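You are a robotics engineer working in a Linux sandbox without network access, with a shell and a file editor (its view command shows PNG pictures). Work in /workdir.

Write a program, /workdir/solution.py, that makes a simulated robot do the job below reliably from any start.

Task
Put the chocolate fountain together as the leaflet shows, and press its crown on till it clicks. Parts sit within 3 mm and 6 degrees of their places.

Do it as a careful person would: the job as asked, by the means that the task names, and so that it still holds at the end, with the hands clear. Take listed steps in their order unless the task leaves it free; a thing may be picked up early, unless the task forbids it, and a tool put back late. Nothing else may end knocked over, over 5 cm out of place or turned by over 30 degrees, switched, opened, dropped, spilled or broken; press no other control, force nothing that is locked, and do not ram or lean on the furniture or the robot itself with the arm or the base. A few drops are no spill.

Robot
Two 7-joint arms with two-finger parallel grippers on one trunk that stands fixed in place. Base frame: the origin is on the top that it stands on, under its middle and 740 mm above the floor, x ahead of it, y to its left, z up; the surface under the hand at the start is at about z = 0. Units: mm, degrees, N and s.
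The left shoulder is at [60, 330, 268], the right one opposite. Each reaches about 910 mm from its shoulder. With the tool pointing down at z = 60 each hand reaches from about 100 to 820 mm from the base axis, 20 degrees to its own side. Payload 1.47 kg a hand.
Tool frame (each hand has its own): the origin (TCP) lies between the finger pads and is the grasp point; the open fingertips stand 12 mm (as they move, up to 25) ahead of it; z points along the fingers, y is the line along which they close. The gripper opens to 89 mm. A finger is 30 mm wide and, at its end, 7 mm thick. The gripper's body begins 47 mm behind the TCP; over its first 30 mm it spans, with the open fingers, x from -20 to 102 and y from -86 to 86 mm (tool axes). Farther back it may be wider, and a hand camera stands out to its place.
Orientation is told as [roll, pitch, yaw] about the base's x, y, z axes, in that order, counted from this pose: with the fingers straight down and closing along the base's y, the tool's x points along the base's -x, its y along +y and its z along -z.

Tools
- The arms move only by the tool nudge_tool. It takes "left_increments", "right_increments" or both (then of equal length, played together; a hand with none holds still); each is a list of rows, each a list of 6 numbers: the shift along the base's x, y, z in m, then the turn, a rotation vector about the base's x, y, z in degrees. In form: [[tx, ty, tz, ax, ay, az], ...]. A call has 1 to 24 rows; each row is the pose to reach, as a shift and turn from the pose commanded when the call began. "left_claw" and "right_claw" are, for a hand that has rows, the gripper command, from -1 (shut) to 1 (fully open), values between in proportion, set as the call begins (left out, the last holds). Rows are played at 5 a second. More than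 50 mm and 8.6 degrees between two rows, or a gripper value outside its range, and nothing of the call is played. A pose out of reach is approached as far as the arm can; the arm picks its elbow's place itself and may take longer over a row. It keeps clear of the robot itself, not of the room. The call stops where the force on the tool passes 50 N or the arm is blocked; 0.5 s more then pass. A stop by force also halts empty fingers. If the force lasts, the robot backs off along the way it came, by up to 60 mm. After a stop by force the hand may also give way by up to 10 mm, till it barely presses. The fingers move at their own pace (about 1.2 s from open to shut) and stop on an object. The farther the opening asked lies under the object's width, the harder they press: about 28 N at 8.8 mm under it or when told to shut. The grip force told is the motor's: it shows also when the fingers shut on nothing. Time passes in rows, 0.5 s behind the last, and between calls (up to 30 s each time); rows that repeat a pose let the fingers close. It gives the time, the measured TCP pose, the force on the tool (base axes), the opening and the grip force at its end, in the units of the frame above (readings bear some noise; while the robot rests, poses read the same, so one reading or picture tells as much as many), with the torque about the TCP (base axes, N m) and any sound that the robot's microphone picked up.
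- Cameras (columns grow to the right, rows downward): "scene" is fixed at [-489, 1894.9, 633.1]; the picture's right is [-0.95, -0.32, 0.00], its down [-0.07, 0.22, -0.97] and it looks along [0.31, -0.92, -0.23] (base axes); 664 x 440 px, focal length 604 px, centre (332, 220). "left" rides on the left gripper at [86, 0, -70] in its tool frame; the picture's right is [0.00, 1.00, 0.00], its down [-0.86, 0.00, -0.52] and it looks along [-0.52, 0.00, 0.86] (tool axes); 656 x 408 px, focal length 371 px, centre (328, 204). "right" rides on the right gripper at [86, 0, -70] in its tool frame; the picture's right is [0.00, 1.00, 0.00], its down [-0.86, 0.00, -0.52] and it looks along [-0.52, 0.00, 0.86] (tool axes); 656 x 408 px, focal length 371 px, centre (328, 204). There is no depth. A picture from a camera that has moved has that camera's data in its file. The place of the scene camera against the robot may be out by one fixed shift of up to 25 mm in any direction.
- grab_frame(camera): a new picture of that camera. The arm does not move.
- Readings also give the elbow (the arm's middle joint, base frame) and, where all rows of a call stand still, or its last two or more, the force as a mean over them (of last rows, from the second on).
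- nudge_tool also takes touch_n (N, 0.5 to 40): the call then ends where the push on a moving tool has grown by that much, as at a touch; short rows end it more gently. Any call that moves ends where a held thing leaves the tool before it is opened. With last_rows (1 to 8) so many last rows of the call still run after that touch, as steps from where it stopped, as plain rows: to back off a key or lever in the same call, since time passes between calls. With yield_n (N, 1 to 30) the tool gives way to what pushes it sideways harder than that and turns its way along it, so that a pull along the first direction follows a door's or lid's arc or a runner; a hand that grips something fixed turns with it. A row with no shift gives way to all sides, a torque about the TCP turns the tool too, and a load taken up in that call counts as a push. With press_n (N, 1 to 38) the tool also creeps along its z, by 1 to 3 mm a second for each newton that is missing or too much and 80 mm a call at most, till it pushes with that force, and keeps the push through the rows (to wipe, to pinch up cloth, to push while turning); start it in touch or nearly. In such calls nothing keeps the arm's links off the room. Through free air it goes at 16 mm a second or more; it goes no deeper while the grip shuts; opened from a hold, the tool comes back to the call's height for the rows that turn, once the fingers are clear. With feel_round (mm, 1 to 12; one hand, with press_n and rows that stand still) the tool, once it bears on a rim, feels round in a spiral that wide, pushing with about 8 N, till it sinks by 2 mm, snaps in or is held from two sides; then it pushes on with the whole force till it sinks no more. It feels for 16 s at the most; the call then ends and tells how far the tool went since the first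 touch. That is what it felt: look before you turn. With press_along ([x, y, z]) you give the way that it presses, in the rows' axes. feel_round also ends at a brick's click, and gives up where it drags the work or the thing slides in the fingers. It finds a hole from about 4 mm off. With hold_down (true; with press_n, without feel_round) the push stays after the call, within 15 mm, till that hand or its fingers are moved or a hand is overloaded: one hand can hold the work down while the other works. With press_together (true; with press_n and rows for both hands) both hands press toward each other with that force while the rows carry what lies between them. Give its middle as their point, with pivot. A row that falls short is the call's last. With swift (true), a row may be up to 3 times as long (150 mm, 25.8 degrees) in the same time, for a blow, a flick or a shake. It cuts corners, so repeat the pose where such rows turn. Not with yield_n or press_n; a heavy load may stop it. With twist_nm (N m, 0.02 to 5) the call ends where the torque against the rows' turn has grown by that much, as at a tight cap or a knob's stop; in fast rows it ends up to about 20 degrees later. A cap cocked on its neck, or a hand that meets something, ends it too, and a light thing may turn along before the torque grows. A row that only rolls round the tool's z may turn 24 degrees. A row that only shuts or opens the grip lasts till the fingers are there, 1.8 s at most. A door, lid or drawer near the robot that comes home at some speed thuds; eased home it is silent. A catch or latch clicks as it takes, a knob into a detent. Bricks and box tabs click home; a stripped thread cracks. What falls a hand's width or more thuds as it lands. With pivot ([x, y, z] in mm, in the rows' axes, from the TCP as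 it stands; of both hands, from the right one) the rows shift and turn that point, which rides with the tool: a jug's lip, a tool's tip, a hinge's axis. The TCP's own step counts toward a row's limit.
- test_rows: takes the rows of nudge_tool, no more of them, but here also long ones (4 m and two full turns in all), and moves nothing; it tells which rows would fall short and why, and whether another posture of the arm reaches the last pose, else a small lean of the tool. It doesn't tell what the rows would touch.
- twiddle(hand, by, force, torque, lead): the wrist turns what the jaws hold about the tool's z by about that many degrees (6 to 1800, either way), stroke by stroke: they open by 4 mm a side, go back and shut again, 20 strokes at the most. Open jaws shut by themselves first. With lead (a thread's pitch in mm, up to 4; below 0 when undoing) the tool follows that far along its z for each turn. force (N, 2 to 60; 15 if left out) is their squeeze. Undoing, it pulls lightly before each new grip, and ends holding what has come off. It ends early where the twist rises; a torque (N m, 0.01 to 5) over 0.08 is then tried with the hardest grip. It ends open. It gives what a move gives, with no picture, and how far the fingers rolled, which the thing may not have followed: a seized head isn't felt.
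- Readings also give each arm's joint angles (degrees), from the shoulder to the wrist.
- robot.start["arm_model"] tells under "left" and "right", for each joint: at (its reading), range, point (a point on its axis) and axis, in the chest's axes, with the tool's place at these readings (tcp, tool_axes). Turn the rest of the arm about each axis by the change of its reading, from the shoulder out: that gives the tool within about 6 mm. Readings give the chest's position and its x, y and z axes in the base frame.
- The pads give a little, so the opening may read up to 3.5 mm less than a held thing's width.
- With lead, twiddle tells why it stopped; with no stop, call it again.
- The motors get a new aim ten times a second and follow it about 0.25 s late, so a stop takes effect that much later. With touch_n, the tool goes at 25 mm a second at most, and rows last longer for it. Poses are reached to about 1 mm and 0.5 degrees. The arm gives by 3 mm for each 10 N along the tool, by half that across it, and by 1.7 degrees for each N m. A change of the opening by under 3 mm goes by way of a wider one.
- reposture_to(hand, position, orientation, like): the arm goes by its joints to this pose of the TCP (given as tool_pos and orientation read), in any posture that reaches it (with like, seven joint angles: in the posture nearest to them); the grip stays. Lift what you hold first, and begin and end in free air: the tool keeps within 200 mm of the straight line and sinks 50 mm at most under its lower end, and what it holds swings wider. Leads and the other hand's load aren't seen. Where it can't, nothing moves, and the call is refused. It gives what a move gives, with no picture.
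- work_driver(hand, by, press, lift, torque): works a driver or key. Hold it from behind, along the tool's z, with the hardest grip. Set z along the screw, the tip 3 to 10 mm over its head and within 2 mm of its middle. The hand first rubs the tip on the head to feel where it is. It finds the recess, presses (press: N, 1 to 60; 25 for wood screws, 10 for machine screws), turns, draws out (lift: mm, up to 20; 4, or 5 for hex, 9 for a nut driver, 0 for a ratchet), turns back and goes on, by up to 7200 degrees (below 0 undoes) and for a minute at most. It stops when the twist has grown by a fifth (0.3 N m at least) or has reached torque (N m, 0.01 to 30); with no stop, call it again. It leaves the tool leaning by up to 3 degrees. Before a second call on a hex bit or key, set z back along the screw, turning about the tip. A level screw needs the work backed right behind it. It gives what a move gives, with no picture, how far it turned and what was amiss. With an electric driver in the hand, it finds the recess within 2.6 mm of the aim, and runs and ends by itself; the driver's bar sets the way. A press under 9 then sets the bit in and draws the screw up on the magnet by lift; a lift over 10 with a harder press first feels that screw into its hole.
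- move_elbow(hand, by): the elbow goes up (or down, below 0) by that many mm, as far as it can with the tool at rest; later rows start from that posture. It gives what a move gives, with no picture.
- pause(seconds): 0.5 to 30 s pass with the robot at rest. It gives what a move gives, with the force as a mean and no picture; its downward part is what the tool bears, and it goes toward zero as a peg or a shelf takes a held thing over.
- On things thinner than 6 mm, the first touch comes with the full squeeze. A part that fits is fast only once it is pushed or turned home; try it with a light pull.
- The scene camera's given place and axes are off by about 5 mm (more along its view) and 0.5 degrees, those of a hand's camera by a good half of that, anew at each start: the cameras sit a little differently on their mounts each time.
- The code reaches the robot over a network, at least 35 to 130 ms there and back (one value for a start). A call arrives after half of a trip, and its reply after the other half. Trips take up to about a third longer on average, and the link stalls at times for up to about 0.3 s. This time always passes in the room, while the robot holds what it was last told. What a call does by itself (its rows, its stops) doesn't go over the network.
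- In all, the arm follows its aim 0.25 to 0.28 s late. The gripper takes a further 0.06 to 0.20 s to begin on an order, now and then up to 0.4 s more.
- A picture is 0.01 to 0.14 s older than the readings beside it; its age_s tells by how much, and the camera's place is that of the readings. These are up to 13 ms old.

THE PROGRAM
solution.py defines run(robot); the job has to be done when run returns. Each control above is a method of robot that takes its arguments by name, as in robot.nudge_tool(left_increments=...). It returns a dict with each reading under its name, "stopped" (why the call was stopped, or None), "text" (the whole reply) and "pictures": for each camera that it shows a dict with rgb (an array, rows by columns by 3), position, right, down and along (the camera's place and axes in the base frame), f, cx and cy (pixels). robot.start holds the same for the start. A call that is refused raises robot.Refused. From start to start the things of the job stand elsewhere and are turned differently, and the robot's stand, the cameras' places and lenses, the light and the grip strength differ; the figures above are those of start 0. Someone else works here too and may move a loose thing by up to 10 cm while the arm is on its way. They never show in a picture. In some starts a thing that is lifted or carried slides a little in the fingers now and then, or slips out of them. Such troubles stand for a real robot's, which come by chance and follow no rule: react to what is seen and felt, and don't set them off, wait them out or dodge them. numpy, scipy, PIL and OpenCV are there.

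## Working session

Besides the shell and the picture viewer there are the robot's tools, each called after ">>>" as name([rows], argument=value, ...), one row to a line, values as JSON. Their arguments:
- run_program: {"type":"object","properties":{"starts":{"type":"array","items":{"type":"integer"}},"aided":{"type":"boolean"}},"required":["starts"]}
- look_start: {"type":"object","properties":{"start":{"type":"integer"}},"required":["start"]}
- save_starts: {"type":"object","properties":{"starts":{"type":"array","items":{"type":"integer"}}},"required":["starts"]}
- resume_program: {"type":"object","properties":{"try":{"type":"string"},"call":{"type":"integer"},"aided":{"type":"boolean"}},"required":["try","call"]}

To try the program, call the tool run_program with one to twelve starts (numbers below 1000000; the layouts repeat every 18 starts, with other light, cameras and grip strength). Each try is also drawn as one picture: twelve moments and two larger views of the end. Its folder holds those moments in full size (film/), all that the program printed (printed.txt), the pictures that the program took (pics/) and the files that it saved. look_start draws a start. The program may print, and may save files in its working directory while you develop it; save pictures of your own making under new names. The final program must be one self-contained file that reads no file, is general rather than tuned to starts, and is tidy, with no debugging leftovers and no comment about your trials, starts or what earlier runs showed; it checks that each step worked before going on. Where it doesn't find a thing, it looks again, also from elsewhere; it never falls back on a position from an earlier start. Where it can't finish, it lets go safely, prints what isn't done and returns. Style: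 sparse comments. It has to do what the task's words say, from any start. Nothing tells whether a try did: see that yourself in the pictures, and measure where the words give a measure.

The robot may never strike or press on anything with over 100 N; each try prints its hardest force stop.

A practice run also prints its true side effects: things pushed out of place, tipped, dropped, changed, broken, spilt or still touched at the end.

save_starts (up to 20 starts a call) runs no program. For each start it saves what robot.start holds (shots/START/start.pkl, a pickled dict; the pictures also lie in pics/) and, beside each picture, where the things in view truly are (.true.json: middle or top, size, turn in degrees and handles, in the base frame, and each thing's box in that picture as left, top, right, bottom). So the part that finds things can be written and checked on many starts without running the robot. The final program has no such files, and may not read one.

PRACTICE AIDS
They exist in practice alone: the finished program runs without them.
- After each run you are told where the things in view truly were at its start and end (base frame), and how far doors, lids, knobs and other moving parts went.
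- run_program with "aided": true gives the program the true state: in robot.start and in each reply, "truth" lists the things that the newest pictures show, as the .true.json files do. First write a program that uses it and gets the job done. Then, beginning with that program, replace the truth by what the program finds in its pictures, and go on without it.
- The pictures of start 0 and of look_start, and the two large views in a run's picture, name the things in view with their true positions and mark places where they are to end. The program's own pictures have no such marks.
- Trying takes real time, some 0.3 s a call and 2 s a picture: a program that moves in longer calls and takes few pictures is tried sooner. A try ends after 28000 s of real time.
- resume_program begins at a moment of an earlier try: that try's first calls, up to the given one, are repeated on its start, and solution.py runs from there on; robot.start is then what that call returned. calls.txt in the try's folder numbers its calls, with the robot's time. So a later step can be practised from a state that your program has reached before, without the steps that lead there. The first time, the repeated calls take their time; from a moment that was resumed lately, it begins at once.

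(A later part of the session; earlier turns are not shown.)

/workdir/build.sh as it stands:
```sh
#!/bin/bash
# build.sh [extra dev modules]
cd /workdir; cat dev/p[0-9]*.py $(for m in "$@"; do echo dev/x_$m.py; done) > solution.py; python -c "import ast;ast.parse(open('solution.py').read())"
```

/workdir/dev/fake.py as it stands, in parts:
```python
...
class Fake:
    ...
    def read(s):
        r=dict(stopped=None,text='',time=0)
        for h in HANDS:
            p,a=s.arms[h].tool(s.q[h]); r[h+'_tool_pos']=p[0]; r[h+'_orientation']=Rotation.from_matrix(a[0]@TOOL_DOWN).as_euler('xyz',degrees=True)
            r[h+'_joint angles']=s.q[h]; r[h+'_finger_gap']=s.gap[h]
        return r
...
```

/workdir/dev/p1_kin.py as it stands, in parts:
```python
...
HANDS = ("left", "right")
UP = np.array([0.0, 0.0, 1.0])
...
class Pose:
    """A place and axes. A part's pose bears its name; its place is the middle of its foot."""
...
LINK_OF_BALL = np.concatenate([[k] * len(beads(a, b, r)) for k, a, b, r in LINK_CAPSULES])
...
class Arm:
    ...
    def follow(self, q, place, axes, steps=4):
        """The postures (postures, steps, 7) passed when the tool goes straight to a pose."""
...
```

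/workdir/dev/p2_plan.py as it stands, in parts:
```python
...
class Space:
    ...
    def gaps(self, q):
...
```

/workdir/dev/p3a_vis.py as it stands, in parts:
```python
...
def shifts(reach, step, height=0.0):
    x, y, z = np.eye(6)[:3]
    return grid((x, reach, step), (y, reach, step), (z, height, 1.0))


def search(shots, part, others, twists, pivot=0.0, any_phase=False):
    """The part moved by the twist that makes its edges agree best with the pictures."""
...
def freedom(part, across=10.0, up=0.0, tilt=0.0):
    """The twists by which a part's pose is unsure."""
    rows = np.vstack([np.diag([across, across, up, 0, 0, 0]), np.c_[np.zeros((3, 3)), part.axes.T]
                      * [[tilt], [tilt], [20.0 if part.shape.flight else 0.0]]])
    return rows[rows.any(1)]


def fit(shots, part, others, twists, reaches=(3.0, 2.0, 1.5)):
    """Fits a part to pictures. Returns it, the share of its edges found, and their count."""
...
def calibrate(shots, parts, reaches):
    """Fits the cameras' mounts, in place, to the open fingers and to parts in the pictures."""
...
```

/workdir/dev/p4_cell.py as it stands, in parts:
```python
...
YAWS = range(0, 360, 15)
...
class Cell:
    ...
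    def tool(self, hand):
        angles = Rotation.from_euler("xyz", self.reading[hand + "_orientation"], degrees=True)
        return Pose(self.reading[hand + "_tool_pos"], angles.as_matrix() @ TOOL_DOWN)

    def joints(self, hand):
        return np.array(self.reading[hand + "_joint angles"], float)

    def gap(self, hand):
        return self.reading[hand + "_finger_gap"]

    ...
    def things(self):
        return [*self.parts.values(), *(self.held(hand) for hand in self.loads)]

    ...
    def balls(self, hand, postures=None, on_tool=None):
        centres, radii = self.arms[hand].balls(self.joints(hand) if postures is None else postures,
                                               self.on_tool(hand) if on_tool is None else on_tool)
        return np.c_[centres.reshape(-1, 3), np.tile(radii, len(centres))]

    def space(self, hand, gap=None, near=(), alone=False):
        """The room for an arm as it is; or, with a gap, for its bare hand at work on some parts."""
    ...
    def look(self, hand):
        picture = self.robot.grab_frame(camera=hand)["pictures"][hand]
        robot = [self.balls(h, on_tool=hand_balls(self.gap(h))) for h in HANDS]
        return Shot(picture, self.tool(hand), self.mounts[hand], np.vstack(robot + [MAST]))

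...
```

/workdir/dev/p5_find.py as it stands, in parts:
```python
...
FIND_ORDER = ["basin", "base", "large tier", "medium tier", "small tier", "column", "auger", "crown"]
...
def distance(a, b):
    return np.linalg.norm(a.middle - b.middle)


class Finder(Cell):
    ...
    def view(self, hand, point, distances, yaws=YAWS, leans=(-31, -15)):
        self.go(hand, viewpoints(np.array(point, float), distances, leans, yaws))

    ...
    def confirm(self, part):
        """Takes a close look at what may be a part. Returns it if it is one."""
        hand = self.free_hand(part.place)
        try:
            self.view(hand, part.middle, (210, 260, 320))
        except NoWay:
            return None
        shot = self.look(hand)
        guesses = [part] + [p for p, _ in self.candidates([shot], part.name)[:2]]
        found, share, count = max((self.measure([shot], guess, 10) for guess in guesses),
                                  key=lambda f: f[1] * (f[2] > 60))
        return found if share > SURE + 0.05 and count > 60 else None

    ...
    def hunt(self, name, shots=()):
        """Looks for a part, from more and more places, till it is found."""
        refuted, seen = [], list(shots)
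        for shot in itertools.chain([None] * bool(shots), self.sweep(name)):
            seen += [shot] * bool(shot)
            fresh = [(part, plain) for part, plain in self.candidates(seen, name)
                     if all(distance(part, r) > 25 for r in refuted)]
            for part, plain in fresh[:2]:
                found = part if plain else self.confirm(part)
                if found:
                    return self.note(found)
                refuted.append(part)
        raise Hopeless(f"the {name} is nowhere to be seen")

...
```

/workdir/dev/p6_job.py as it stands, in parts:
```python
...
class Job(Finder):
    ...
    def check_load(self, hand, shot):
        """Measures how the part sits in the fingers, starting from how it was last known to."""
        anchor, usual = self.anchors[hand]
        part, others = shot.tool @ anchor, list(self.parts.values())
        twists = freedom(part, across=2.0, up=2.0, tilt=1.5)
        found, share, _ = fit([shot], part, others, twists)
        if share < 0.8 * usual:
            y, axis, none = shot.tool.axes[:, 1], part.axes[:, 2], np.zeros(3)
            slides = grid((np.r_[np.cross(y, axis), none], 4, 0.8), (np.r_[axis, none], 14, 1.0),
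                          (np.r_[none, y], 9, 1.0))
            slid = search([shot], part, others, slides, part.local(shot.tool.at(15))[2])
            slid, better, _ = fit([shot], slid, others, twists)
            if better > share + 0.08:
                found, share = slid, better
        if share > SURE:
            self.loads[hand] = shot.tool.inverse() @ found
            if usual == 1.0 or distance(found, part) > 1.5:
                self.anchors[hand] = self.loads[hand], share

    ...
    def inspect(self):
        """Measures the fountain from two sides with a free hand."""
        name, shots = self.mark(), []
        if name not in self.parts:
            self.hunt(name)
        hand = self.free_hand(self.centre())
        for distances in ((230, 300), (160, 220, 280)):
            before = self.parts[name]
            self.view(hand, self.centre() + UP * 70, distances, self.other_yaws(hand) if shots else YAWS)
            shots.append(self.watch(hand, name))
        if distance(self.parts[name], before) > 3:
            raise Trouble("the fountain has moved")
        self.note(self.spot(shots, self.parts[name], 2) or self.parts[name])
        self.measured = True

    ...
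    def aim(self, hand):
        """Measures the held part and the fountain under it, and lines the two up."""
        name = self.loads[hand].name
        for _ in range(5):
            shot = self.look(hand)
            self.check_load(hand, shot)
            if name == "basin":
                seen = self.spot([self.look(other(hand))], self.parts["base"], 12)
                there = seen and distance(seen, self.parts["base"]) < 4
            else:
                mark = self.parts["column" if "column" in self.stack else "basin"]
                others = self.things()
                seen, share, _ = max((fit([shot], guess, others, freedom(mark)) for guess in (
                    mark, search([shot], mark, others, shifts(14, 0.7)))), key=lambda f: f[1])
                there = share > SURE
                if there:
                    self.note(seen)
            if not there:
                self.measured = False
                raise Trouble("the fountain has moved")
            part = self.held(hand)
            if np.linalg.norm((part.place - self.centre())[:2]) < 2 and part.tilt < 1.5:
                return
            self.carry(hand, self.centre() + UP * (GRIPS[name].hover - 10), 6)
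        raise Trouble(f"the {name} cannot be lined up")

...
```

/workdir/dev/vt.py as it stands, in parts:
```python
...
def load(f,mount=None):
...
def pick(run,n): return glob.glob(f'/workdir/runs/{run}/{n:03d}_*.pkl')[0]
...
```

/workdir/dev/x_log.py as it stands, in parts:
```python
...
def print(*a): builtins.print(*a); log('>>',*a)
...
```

```bash
cd /workdir && cat > dev/t20.py <<'E'
exec(open('/workdir/dev/vt.py').read())
for run in sys.argv[1:]:
    F=sorted(glob.glob(f'/workdir/runs/{run}/*.pkl')); S=[load(f) for f in F]
    early=[s for s in itertools.takewhile(lambda s:s.cell.gap('left')>88 and s.cell.gap('right')>88,S)]
    uniq=[s for i,s in enumerate(early) if i==0 or np.linalg.norm(s.tool.place-early[i-1].tool.place)>1]
    tests=[s for s in S[len(early):] if s.file.endswith(('watch.pkl','aim.pkl'))]
    for use in (uniq[:4],uniq):
        m={h:np.zeros(6) for h in HANDS}
        for s in S: s.mount=m[s.hand]
        calibrate(use[:4],[],(16,10,5,3,2))
        T=early[-1].things; parts=[T[n] for n in T if n in FIND_ORDER[:5] or len(use)>4]
        t0=time.time(); P=calibrate(use,parts,(4,3,2,1.5)); t0=time.time()-t0
        # reference: all later views of standing parts
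        E=[]
        for s in tests:
            for n in s.things:
                if n in s.d['held'] or n not in s.raw or not any(n in k for k in s.d['fresh']) or s.things[n].place[2]>12: continue
                if n=='base' and any(p.place[2]>40 and k not in s.d['held'] for k,p in s.things.items()): continue
                if n in('auger','crown'): continue
                t=s.raw[n]; Tp=Pose((*t['centre'][:2],0 if n=='base' else t['foot_top_z'][0]),None,n)
                p,share,cnt=fit([s],search([s],Tp,list(s.things.values()),shifts(4,.7)),list(s.things.values()),freedom(Tp))
                if cnt>120 and share>.5: E.append((p.place-Tp.place)[:2])
        print(run,len(use),m['left'],m['right'],'rms %.2f'%np.sqrt((np.array(E)**2).sum(1).mean()),len(E),'%.1fs'%t0)
E
python dev/t20.py 013_start{4,5,13}
```

```text
013_start4 4 [-0.21 -0.38  0.7  -0.49  0.2   0.02] [ 2.34  2.81 -1.74 -0.01  0.06  0.22] rms 0.68 27 0.2s
013_start4 8 [-0.4  -0.29  0.64 -0.44  0.27 -0.02] [ 2.13  2.73 -1.73 -0.03  0.14  0.19] rms 0.64 27 0.8s
013_start5 4 [-0.31 -2.46 -3.52  0.22 -0.04  0.09] [ 0.94 -1.59  1.96  0.22 -0.08  0.21] rms 0.57 38 0.3s
013_start5 8 [-0.05 -2.39 -3.53  0.26 -0.14  0.12] [ 0.92 -1.7   2.02  0.16 -0.07  0.21] rms 0.61 38 0.9s
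013_start13 4 [ 2.07  1.56  0.88 -0.28  0.04 -0.18] [-0.68  0.95  1.18  0.21 -0.13 -0.33] rms 0.72 39 0.2s
013_start13 12 [ 2.08  1.54  0.9  -0.28  0.04 -0.16] [-0.67  0.88  1.3   0.18 -0.14 -0.33] rms 0.69 39 1.3s
```

```bash
cd /workdir && python - <<'E'
s=open('dev/p5_find.py').read()
s=s.replace('''        try:
            self.view(hand, part.middle, (210, 260, 320))
        except NoWay:
            return None
        shot = self.look(hand)
''','''        for leans in ((-31, -15), (-55, 0, 15)):
            with contextlib.suppress(NoWay):
                self.view(hand, part.middle, (210, 260, 320), YAWS, leans)
                break
        else:
            return None
        shot = self.look(hand)
''')
s=s.replace("if all(distance(part, r) > 25 for r in refuted)]","if plain or all(distance(part, r) > 25 for r in refuted)]")
open('dev/p5_find.py','w').write(s)
s=open('dev/p6_job.py').read()
s=s.replace('distance(seen, self.parts["base"]) < 4','distance(seen, self.parts["base"]) < 7')
s=s.replace("better > share + 0.08","better > share + 0.05")
s=s.replace('''        if distance(self.parts[name], before) > 3:''','''        if distance(self.parts[name], before) > 5:''')
open('dev/p6_job.py','w').write(s)
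E
./build.sh log
```

```text
(no output)
```

>>> run_program(starts=[0,6,7,8,9,10,11,12], aided=true)

```text
start 0: the program ran to its end; ended at 259 s after 184 calls; force stops 0; side effects: none; picture: runs/014_start0/film.png
truly, at the start (base frame, mm): fountain base middle [275.0, -73.0, 45.0], turned -136.0 degrees; fountain basin middle [385.0, 190.0, 23.0], turned 90.0 degrees; auger middle [253.0, 110.0, 81.0], turned 90.0 degrees; fountain column middle [168.0, 302.0, 73.0], turned -125.0 degrees; large tier middle [403.0, -320.0, 23.0], turned 90.0 degrees; medium tier middle [277.0, -417.0, 23.0], turned 90.0 degrees; small tier middle [76.0, -130.0, 19.0], turned 7.0 degrees; fountain crown middle [248.0, -533.0, 14.0], turned 54.0 degrees; fountain leaflet middle [610.0, -97.0, 133.0], turned -88.0 degrees; orange t-shirt middle [618.0, -503.0, 36.0]; tier tray middle [345.0, -365.0, 6.0], turned -90.0 degrees; basin tray middle [345.0, 185.0, 12.0], turned -90.0 degrees; green t-shirt middle [612.0, 317.0, 32.0]
truly, at the end (base frame, mm): fountain base middle [275.0, -73.0, 45.0], turned -136.0 degrees; fountain basin middle [275.0, -73.0, 75.0], turned 60.0 degrees; auger middle [276.0, -73.0, 147.0], turned 45.0 degrees; fountain column middle [168.0, 302.0, 73.0], turned -125.0 degrees; medium tier middle [277.0, -417.0, 23.0], turned 90.0 degrees; small tier middle [76.0, -130.0, 19.0], turned 7.0 degrees; fountain crown middle [248.0, -533.0, 14.0], turned 54.0 degrees; tier tray middle [345.0, -365.0, 6.0], turned -90.0 degrees; basin tray middle [345.0, 185.0, 12.0], turned -90.0 degrees; fountain leaflet middle [610.0, -97.0, 133.0], turned -88.0 degrees; orange t-shirt middle [618.0, -503.0, 36.0]
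Trying again: the left hand fell short.
Trying again: the left hand fell short.
Trying again: the left hand fell short.
Trying again: the left hand fell short.
Trying again: the left hand fell short.
Trying again: the left hand fell short.
Trying again: the left hand fell short.
Trying again: the left hand fell short.
Not done: too many attempts failed.

start 6: the program ran to its end; ended at 128 s after 36 calls; force stops 0; side effects: none; picture: runs/014_start6/film.png
truly, at the start (base frame, mm): fountain base middle [359.0, -32.0, 45.0], turned 28.0 degrees; fountain basin middle [369.0, 200.0, 23.0], turned -85.0 degrees; auger middle [231.0, 153.0, 81.0], turned 93.0 degrees; fountain column middle [206.0, 301.0, 77.0], turned 70.0 degrees; large tier middle [403.0, -270.0, 23.0], turned 90.0 degrees; medium tier middle [277.0, -367.0, 23.0], turned 90.0 degrees; small tier middle [136.0, -112.0, 19.0], turned -95.0 degrees; fountain crown middle [425.0, -393.0, 18.0], turned 90.0 degrees; tier tray middle [345.0, -315.0, 6.0], turned -90.0 degrees; fountain leaflet middle [600.0, -18.0, 133.0], turned -89.0 degrees; basin tray middle [320.0, 232.0, 12.0], turned -87.0 degrees; orange t-shirt middle [618.0, -453.0, 36.0]
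truly, at the end (base frame, mm): fountain base middle [359.0, -32.0, 45.0], turned 28.0 degrees; fountain basin middle [369.0, 200.0, 23.0], turned -85.0 degrees; auger middle [231.0, 153.0, 81.0], turned 93.0 degrees; fountain column middle [206.0, 301.0, 77.0], turned 70.0 degrees; large tier middle [403.0, -270.0, 23.0], turned 90.0 degrees; medium tier middle [277.0, -367.0, 23.0], turned 90.0 degrees; small tier middle [136.0, -112.0, 19.0], turned -95.0 degrees; fountain crown middle [425.0, -393.0, 18.0], turned 90.0 degrees; basin tray middle [320.0, 232.0, 12.0], turned -87.0 degrees
Not done: the auger is nowhere to be seen.

start 7: the program ran to its end; ended at 457 s after 306 calls; force stops 0; side effects: none; picture: runs/014_start7/film.png
truly, at the start (base frame, mm): fountain base middle [145.0, -170.0, 45.0], turned 58.0 degrees; fountain basin middle [356.0, 92.0, 23.0], turned 87.0 degrees; auger middle [220.0, 18.0, 81.0], turned 87.0 degrees; fountain column middle [219.0, 117.0, 77.0], turned -79.0 degrees; large tier middle [379.0, -169.0, 19.0], turned 48.0 degrees; medium tier middle [275.0, -509.0, 23.0], turned 90.0 degrees; small tier middle [262.0, -388.0, 23.0], turned 90.0 degrees; fountain crown middle [385.0, -559.0, 18.0], turned 33.0 degrees; fountain leaflet middle [600.0, -151.0, 133.0], turned -91.0 degrees; basin tray middle [315.0, 88.0, 12.0], turned -93.0 degrees; tier tray middle [343.0, -457.0, 6.0], turned -90.0 degrees; green t-shirt middle [612.0, 217.0, 32.0]; orange t-shirt middle [618.0, -603.0, 36.0]
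truly, at the end (base frame, mm): fountain basin middle [144.0, -170.0, 75.0], turned 15.0 degrees; auger middle [144.0, -170.0, 147.0], turned 149.0 degrees; fountain column middle [144.0, -169.0, 133.0], turned -34.0 degrees; large tier middle [144.0, -169.0, 109.0], turned 92.0 degrees; medium tier middle [143.0, -170.0, 141.0], turned 166.0 degrees; small tier middle [144.0, -170.0, 171.0], turned 150.0 degrees; fountain crown middle [144.0, -169.0, 210.0], turned 33.0 degrees; basin tray middle [315.0, 88.0, 12.0], turned -93.0 degrees; tier tray middle [343.0, -457.0, 6.0], turned -90.0 degrees
Trying again: the basin does not go on.
Trying again: the large tier slipped out of the fingers.
Trying again: the large tier has moved.

start 8: the program ran to its end; ended at 131 s after 37 calls; force stops 0; side effects: none; picture: runs/014_start8/film.png
truly, at the start (base frame, mm): fountain base middle [349.0, 80.0, 45.0], turned -16.0 degrees; fountain basin middle [371.0, 405.0, 23.0], turned 92.0 degrees; auger middle [241.0, 321.0, 81.0], turned 92.0 degrees; fountain column middle [311.0, 224.0, 73.0], turned 117.0 degrees; large tier middle [403.0, -120.0, 23.0], turned 90.0 degrees; medium tier middle [277.0, -217.0, 23.0], turned 90.0 degrees; small tier middle [102.0, 63.0, 19.0], turned -93.0 degrees; fountain crown middle [63.0, -143.0, 14.0], turned -65.0 degrees; basin tray middle [331.0, 398.0, 12.0], turned -88.0 degrees; tier tray middle [345.0, -165.0, 6.0], turned -90.0 degrees; fountain leaflet middle [613.0, 99.0, 133.0], turned -92.0 degrees
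truly, at the end (base frame, mm): fountain base middle [349.0, 80.0, 45.0], turned -16.0 degrees; fountain basin middle [371.0, 405.0, 23.0], turned 92.0 degrees; auger middle [241.0, 321.0, 81.0], turned 92.0 degrees; fountain column middle [311.0, 224.0, 73.0], turned 117.0 degrees; large tier middle [403.0, -120.0, 23.0], turned 90.0 degrees; medium tier middle [277.0, -217.0, 23.0], turned 90.0 degrees; small tier middle [102.0, 63.0, 19.0], turned -93.0 degrees; fountain crown middle [63.0, -143.0, 14.0], turned -65.0 degrees; tier tray middle [345.0, -165.0, 6.0], turned -90.0 degrees
Not done: the auger is nowhere to be seen.

start 9: the program ran to its end; ended at 130 s after 37 calls; force stops 0; side effects: none; picture: runs/014_start9/film.png
truly, at the start (base frame, mm): fountain base middle [193.0, 138.0, 45.0], turned 170.0 degrees; fountain basin middle [365.0, 465.0, 23.0], turned -172.0 degrees; auger middle [235.0, 318.0, 81.0], turned 96.0 degrees; fountain column middle [422.0, 205.0, 73.0], turned 59.0 degrees; large tier middle [377.0, 60.0, 19.0], turned -159.0 degrees; medium tier middle [277.0, -217.0, 23.0], turned 90.0 degrees; small tier middle [366.0, -343.0, 19.0], turned 45.0 degrees; fountain crown middle [164.0, -29.0, 14.0], turned -91.0 degrees; fountain leaflet middle [610.0, 160.0, 133.0], turned -87.0 degrees; tier tray middle [345.0, -165.0, 6.0], turned -90.0 degrees; basin tray middle [318.0, 403.0, 12.0], turned -84.0 degrees; orange t-shirt middle [618.0, -303.0, 36.0]; green t-shirt middle [612.0, 517.0, 32.0]
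truly, at the end (base frame, mm): fountain base middle [193.0, 138.0, 45.0], turned 170.0 degrees; fountain basin middle [365.0, 465.0, 23.0], turned -172.0 degrees; auger middle [235.0, 318.0, 81.0], turned 96.0 degrees; fountain column middle [422.0, 205.0, 73.0], turned 59.0 degrees; large tier middle [377.0, 60.0, 19.0], turned -159.0 degrees; medium tier middle [277.0, -217.0, 23.0], turned 90.0 degrees; small tier middle [366.0, -343.0, 19.0], turned 45.0 degrees; fountain crown middle [164.0, -29.0, 14.0], turned -91.0 degrees; tier tray middle [345.0, -165.0, 6.0], turned -90.0 degrees; basin tray middle [318.0, 403.0, 12.0], turned -84.0 degrees
Not done: the auger is nowhere to be seen.

start 10: the program ran to its end; ended at 123 s after 36 calls; force stops 0; side effects: none; picture: runs/014_start10/film.png
truly, at the start (base frame, mm): fountain base middle [258.0, 43.0, 45.0], turned -79.0 degrees; fountain basin middle [356.0, 349.0, 23.0], turned 88.0 degrees; auger middle [221.0, 275.0, 81.0], turned 88.0 degrees; fountain column middle [265.0, 172.0, 73.0], turned -89.0 degrees; large tier middle [366.0, -166.0, 23.0], turned 90.0 degrees; medium tier middle [224.0, -264.0, 23.0], turned 66.0 degrees; small tier middle [218.0, -128.0, 23.0], turned -166.0 degrees; fountain crown middle [475.0, -414.0, 14.0], turned 44.0 degrees; tier tray middle [308.0, -211.0, 6.0], turned -90.0 degrees; basin tray middle [316.0, 346.0, 12.0], turned -92.0 degrees; fountain leaflet middle [597.0, 38.0, 133.0], turned -86.0 degrees
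truly, at the end (base frame, mm): fountain base middle [258.0, 43.0, 45.0], turned -79.0 degrees; fountain basin middle [356.0, 349.0, 23.0], turned 88.0 degrees; auger middle [221.0, 275.0, 81.0], turned 88.0 degrees; fountain column middle [265.0, 172.0, 73.0], turned -89.0 degrees; large tier middle [366.0, -166.0, 23.0], turned 90.0 degrees; medium tier middle [224.0, -264.0, 23.0], turned 66.0 degrees; small tier middle [218.0, -128.0, 23.0], turned -166.0 degrees; fountain crown middle [475.0, -414.0, 14.0], turned 44.0 degrees; tier tray middle [308.0, -211.0, 6.0], turned -90.0 degrees
Not done: the auger is nowhere to be seen.

start 11: the program ran to its end; ended at 124 s after 34 calls; force stops 0; side effects: none; picture: runs/014_start11/film.png
truly, at the start (base frame, mm): fountain base middle [170.0, -5.0, 45.0], turned 139.0 degrees; fountain basin middle [321.0, 276.0, 23.0], turned 95.0 degrees; auger middle [196.0, 186.0, 81.0], turned 95.0 degrees; fountain column middle [204.0, 447.0, 73.0], turned 7.0 degrees; large tier middle [353.0, -220.0, 23.0], turned 90.0 degrees; medium tier middle [227.0, -317.0, 23.0], turned 90.0 degrees; small tier middle [215.0, -195.0, 23.0], turned 90.0 degrees; fountain crown middle [92.0, -189.0, 14.0], turned -75.0 degrees; orange t-shirt middle [568.0, -403.0, 36.0]; fountain leaflet middle [560.0, 27.0, 133.0], turned -90.0 degrees; tier tray middle [295.0, -265.0, 6.0], turned -90.0 degrees; basin tray middle [282.0, 268.0, 12.0], turned -85.0 degrees
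truly, at the end (base frame, mm): fountain base middle [170.0, -5.0, 45.0], turned 139.0 degrees; fountain basin middle [321.0, 276.0, 23.0], turned 95.0 degrees; auger middle [196.0, 186.0, 81.0], turned 95.0 degrees; fountain column middle [204.0, 447.0, 73.0], turned 7.0 degrees; large tier middle [353.0, -220.0, 23.0], turned 90.0 degrees; medium tier middle [227.0, -317.0, 23.0], turned 90.0 degrees; small tier middle [215.0, -195.0, 23.0], turned 90.0 degrees; fountain crown middle [92.0, -189.0, 14.0], turned -75.0 degrees; basin tray middle [282.0, 268.0, 12.0], turned -85.0 degrees; tier tray middle [295.0, -265.0, 6.0], turned -90.0 degrees
Not done: the auger is nowhere to be seen.

start 12: the program ran to its end; ended at 132 s after 36 calls; force stops 0; side effects: none; picture: runs/014_start12/film.png
truly, at the start (base frame, mm): fountain base middle [178.0, 132.0, 45.0], turned 70.0 degrees; fountain basin middle [317.0, 360.0, 23.0], turned -89.0 degrees; auger middle [196.0, 298.0, 81.0], turned 93.0 degrees; fountain column middle [173.0, 394.0, 77.0], turned -59.0 degrees; large tier middle [353.0, -120.0, 23.0], turned 90.0 degrees; medium tier middle [227.0, -217.0, 23.0], turned 90.0 degrees; small tier middle [215.0, -95.0, 23.0], turned 90.0 degrees; fountain crown middle [333.0, 97.0, 14.0], turned 2.0 degrees; fountain leaflet middle [561.0, 103.0, 133.0], turned -92.0 degrees; tier tray middle [295.0, -165.0, 6.0], turned -90.0 degrees; green t-shirt middle [562.0, 517.0, 32.0]; basin tray middle [285.0, 377.0, 12.0], turned -87.0 degrees; orange t-shirt middle [568.0, -303.0, 36.0]
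truly, at the end (base frame, mm): fountain base middle [178.0, 132.0, 45.0], turned 70.0 degrees; fountain basin middle [317.0, 360.0, 23.0], turned -89.0 degrees; auger middle [196.0, 298.0, 81.0], turned 93.0 degrees; fountain column middle [173.0, 394.0, 77.0], turned -59.0 degrees; large tier middle [353.0, -120.0, 23.0], turned 90.0 degrees; medium tier middle [227.0, -217.0, 23.0], turned 90.0 degrees; small tier middle [215.0, -95.0, 23.0], turned 90.0 degrees; fountain crown middle [333.0, 97.0, 14.0], turned 2.0 degrees; tier tray middle [295.0, -165.0, 6.0], turned -90.0 degrees; basin tray middle [285.0, 377.0, 12.0], turned -87.0 degrees; orange t-shirt middle [568.0, -303.0, 36.0]
Not done: the auger is nowhere to be seen.
```

```bash
cd /workdir && sed -n '/hunt(auger/,$p' runs/014_start6/log.txt | grep -E "hunt|confirm|^ *=|~" | cut -c1-200 | head -24; sed -n '/add(column/,$p' runs/014_start0/log.txt | cut -c1-200 | head -32
```

```text
  [25] hunt(auger,.)
      = auger[231.5, 152.9, 8.2]t0.1 true [231.0, 153.0, 81.0]
    [25] confirm(auger[231.5, 152.9, 8.2]t0.1)
        = auger[232.0, 153.2, 9.0]t0.1 true [231.0, 153.0, 81.0]
      ~confirm #6 auger[231.7, 153.2, 10.0]t0.1 share 0.53 n 38 err [0.7 0.3 2. ] tilt 0 yaw 93.0
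      ~confirm #6 auger[232.2, 153.2, 7.1]t0.1 share 0.56 n 38 err [ 1.1  0.4 -0.9] tilt 0 yaw 93.0
      = None
      = auger[231.2, 152.9, 8.0]t0.2 true [231.0, 153.0, 81.0]
      = auger[231.2, 152.9, 8.0]t0.2 true [231.0, 153.0, 81.0]
      = auger[231.3, 152.7, 7.9]t0.2 true [231.0, 153.0, 81.0]
      = auger[231.3, 152.7, 7.9]t0.2 true [231.0, 153.0, 81.0]
      = auger[231.1, 152.6, 8.0]t0.3 auger[48.7, 609.7, 6.0]t0.4 true [231.0, 153.0, 81.0]
    [77] confirm(auger[48.7, 609.7, 6.0]t0.4)
        = auger[56.8, 645.8, 6.0]t0.2 auger[35.8, 645.9, 6.0]t0.2 true [231.0, 153.0, 81.0]
      ~confirm #12 auger[41.6, 605.3, 6.0]t0.1 share 0.22 n 61 err [-189.3  452.3   -2. ] tilt 0 yaw 93.0
      ~confirm #12 auger[56.9, 645.9, 6.0]t0.3 share 0.30 n 110 err [-173.9  493.2   -2. ] tilt 0 yaw 93.0
      ~confirm #12 auger[35.7, 646.1, 6.1]t0.2 share 0.30 n 108 err [-195.5  493.1   -1.9] tilt 0 yaw 93.0
      = None
      = auger[231.0, 152.7, 8.0]t0.3 auger[48.7, 609.7, 6.0]t0.4 true [231.0, 153.0, 81.0]
      = auger[231.0, 152.7, 8.0]t0.3 auger[48.7, 609.7, 6.0]t0.4 true [231.0, 153.0, 81.0]
      = auger[231.0, 152.7, 8.0]t0.3 auger[48.7, 609.7, 6.0]t0.4 true [231.0, 153.0, 81.0]
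      = auger[231.0, 152.6, 8.1]t0.4 auger[48.7, 609.7, 6.0]t0.4 true [231.0, 153.0, 81.0]
    (hunt cpu 88.1)
[148] add(column)
  [148] take(column)
    [148] reach_for(column)
      rep l [169.9, 303.2, 222.2] [-0.2, 30.2, 30.1] F [1.2, -0.9, -0.1] gap 35.6 [29, -61, -31, 158, -4, 101, -132]    
      nud l [169.7, 303.4, 222.2] [-0.1, 30.2, 30.1] F [-1.0, -0.5, -0.3] gap 59.8     
    [154] watch(left,column)
      ~watch #29 column[167.4, 301.4, 2.8]t0.2 share 0.51 n 273 err [-0.8 -0.5  2.8] tilt 0 yaw -125.0
      ~watch #30 column[167.3, 301.3, 2.8]t0.2 share 0.51 n 273 err [-0.9 -0.5  2.8] tilt 0 yaw -125.0
    nud l [169.9, 303.3, 184.9] [-0.1, 29.8, 30.1] F [0.6, 1.0, -0.1] gap 59.8     
    [157] watch(left,column)
      ~watch #31 column[167.3, 302.2, 1.8]t0.2 share 0.55 n 315 err [-0.8  0.   1.8] tilt 0 yaw -125.0
      ~watch #32 column[166.9, 301.9, 1.0]t0.2 share 0.58 n 316 err [-0.9 -0.   1. ] tilt 0 yaw -125.0
    ~take #32 column[167.0, 301.7, 1.8]t0.1 share 0.54 n 592 err [-0.9 -0.2  1.8] tilt 0 yaw -125.0
    nud l [170.3, 303.2, 175.7] [-0.1, 29.8, 30.1] F [0.4, -0.3, 0.5] gap 59.8     
>> Trying again: the left hand fell short.
[163] back_off(left)
  nud l [170.1, 303.4, 195.9] [-0.1, 29.8, 30.1] F [-0.3, 0.4, -0.5] gap 59.8     
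[164] back_off(right)
[164] add(column)
  [164] take(column)
    [164] reach_for(column)
      rep l [170.0, 303.4, 223.9] [-0.2, 29.7, 30.1] F [0.9, 0.4, 0.4] gap 59.8 [29, -62, -30, 158, -4, 101, -131]    
      nud l [169.8, 303.3, 224.1] [-0.1, 29.8, 30.1] F [0.7, -0.2, -1.0] gap 59.8     
    [167] watch(left,column)
      ~watch #33 column[167.4, 301.5, 3.1]t0.2 share 0.51 n 273 err [-0.8 -0.4  3.1] tilt 0 yaw -125.0
      ~watch #34 column[167.3, 301.5, 3.1]t0.2 share 0.50 n 273 err [-0.8 -0.4  3.1] tilt 0 yaw -125.0
    nud l [170.1, 303.5, 185.6] [0.0, 30.3, 30.1] F [0.7, 0.5, 0.1] gap 59.8     
    [170] watch(left,column)
      ~watch #35 column[167.1, 301.6, 1.3]t0.3 share 0.59 n 316 err [-0.6 -0.2  1.3] tilt 0 yaw -125.0
      ~watch #36 column[166.9, 301.6, 1.0]t0.3 share 0.57 n 316 err [-0.7 -0.2  1. ] tilt 0 yaw -125.0
    ~take #36 column[167.0, 301.6, 1.4]t0.3 share 0.55 n 590 err [-0.8 -0.2  1.4] tilt 0 yaw -125.0
    nud l [170.0, 303.6, 176.9] [0.0, 30.3, 30.1] F [-0.1, 0.2, 0.0] gap 59.8     
```

```bash
cd /workdir && cat > dev/t21.py <<'E'
exec(open('/workdir/dev/vt.py').read())
s=load(pick('014_start0',32)); c=s.cell; c.parts=s.things; arm=c.arms['left']; q=c.joints('left'); print(q,arm.low,arm.high)
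sp=c.space('left',60,['column']); t=c.tool('left')
link=np.r_[LINK_OF_BALL,np.full(len(sp.on_tool),7)]
for dz in (40,20,0,-9,-20,-42):
    p=arm.follow(q,t.place+UP*dz,t.axes)[0,-1]; B,r=arm.balls(p,sp.on_tool); B=B[0]
    D=np.linalg.norm(B[:,None]-B,axis=2)-r-r[:,None]
    o=[]
    for a in range(8):
        for b in range(a+2,8):
            d=D[link==a][:,link==b]
            if d.min()<45: o.append(f'{a}-{b}:{d.min():.0f}')
    print(dz,p.round(),sp.gaps(p)[0].round(),*o)
E
python dev/t21.py; grep -n -i "short\|clear of" runs/014_start0/calls.txt | head -5; sed -n 70,80p runs/014_start0/calls.txt | cut -c1-300
```

```text
[  27.9  -60.7  -33.3  163.5   -7.6   95.  -133.3] [-175. -116. -175.   -3. -175.  -95. -175.] [175. 118. 175. 181. 175. 178. 175.]
40 [  29.  -62.  -30.  158.   -4.  101. -131.] [203. 819. 298. 105. 192.  24.] 0-7:42 1-7:24 2-4:42
20 [  29.  -61.  -32.  161.   -6.   98. -132.] [183. 819. 290. 105. 192.  23.] 0-7:32 1-7:23 2-4:40
0 [  28.  -61.  -33.  163.   -8.   95. -133.] [163. 819. 282. 105. 191.  23.] 0-7:25 1-7:23 2-4:38
-9 [  28.  -60.  -34.  165.   -8.   94. -134.] [154. 819. 278. 105. 191.  20.] 0-7:23 1-7:20 2-4:38
-20 [  27.  -60.  -35.  166.   -9.   92. -134.] [143. 818. 274. 104. 191.  17.] 0-7:22 1-7:17 2-4:37
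-42 [  27.  -58.  -37.  169.  -12.   87. -136.] [121. 818. 265.  96. 191.  15.] 0-7:23 1-7:15 2-4:35
70 116.0 s grab_frame
71 119.7 s nudge_tool
72 119.8 s grab_frame
73 122.8 s nudge_tool
74 123.0 s grab_frame
75 125.4 s nudge_tool
76 127.1 s reposture_to
77 128.3 s reposture_to
78 128.5 s grab_frame
79 131.6 s nudge_tool
80 133.8 s nudge_tool
```

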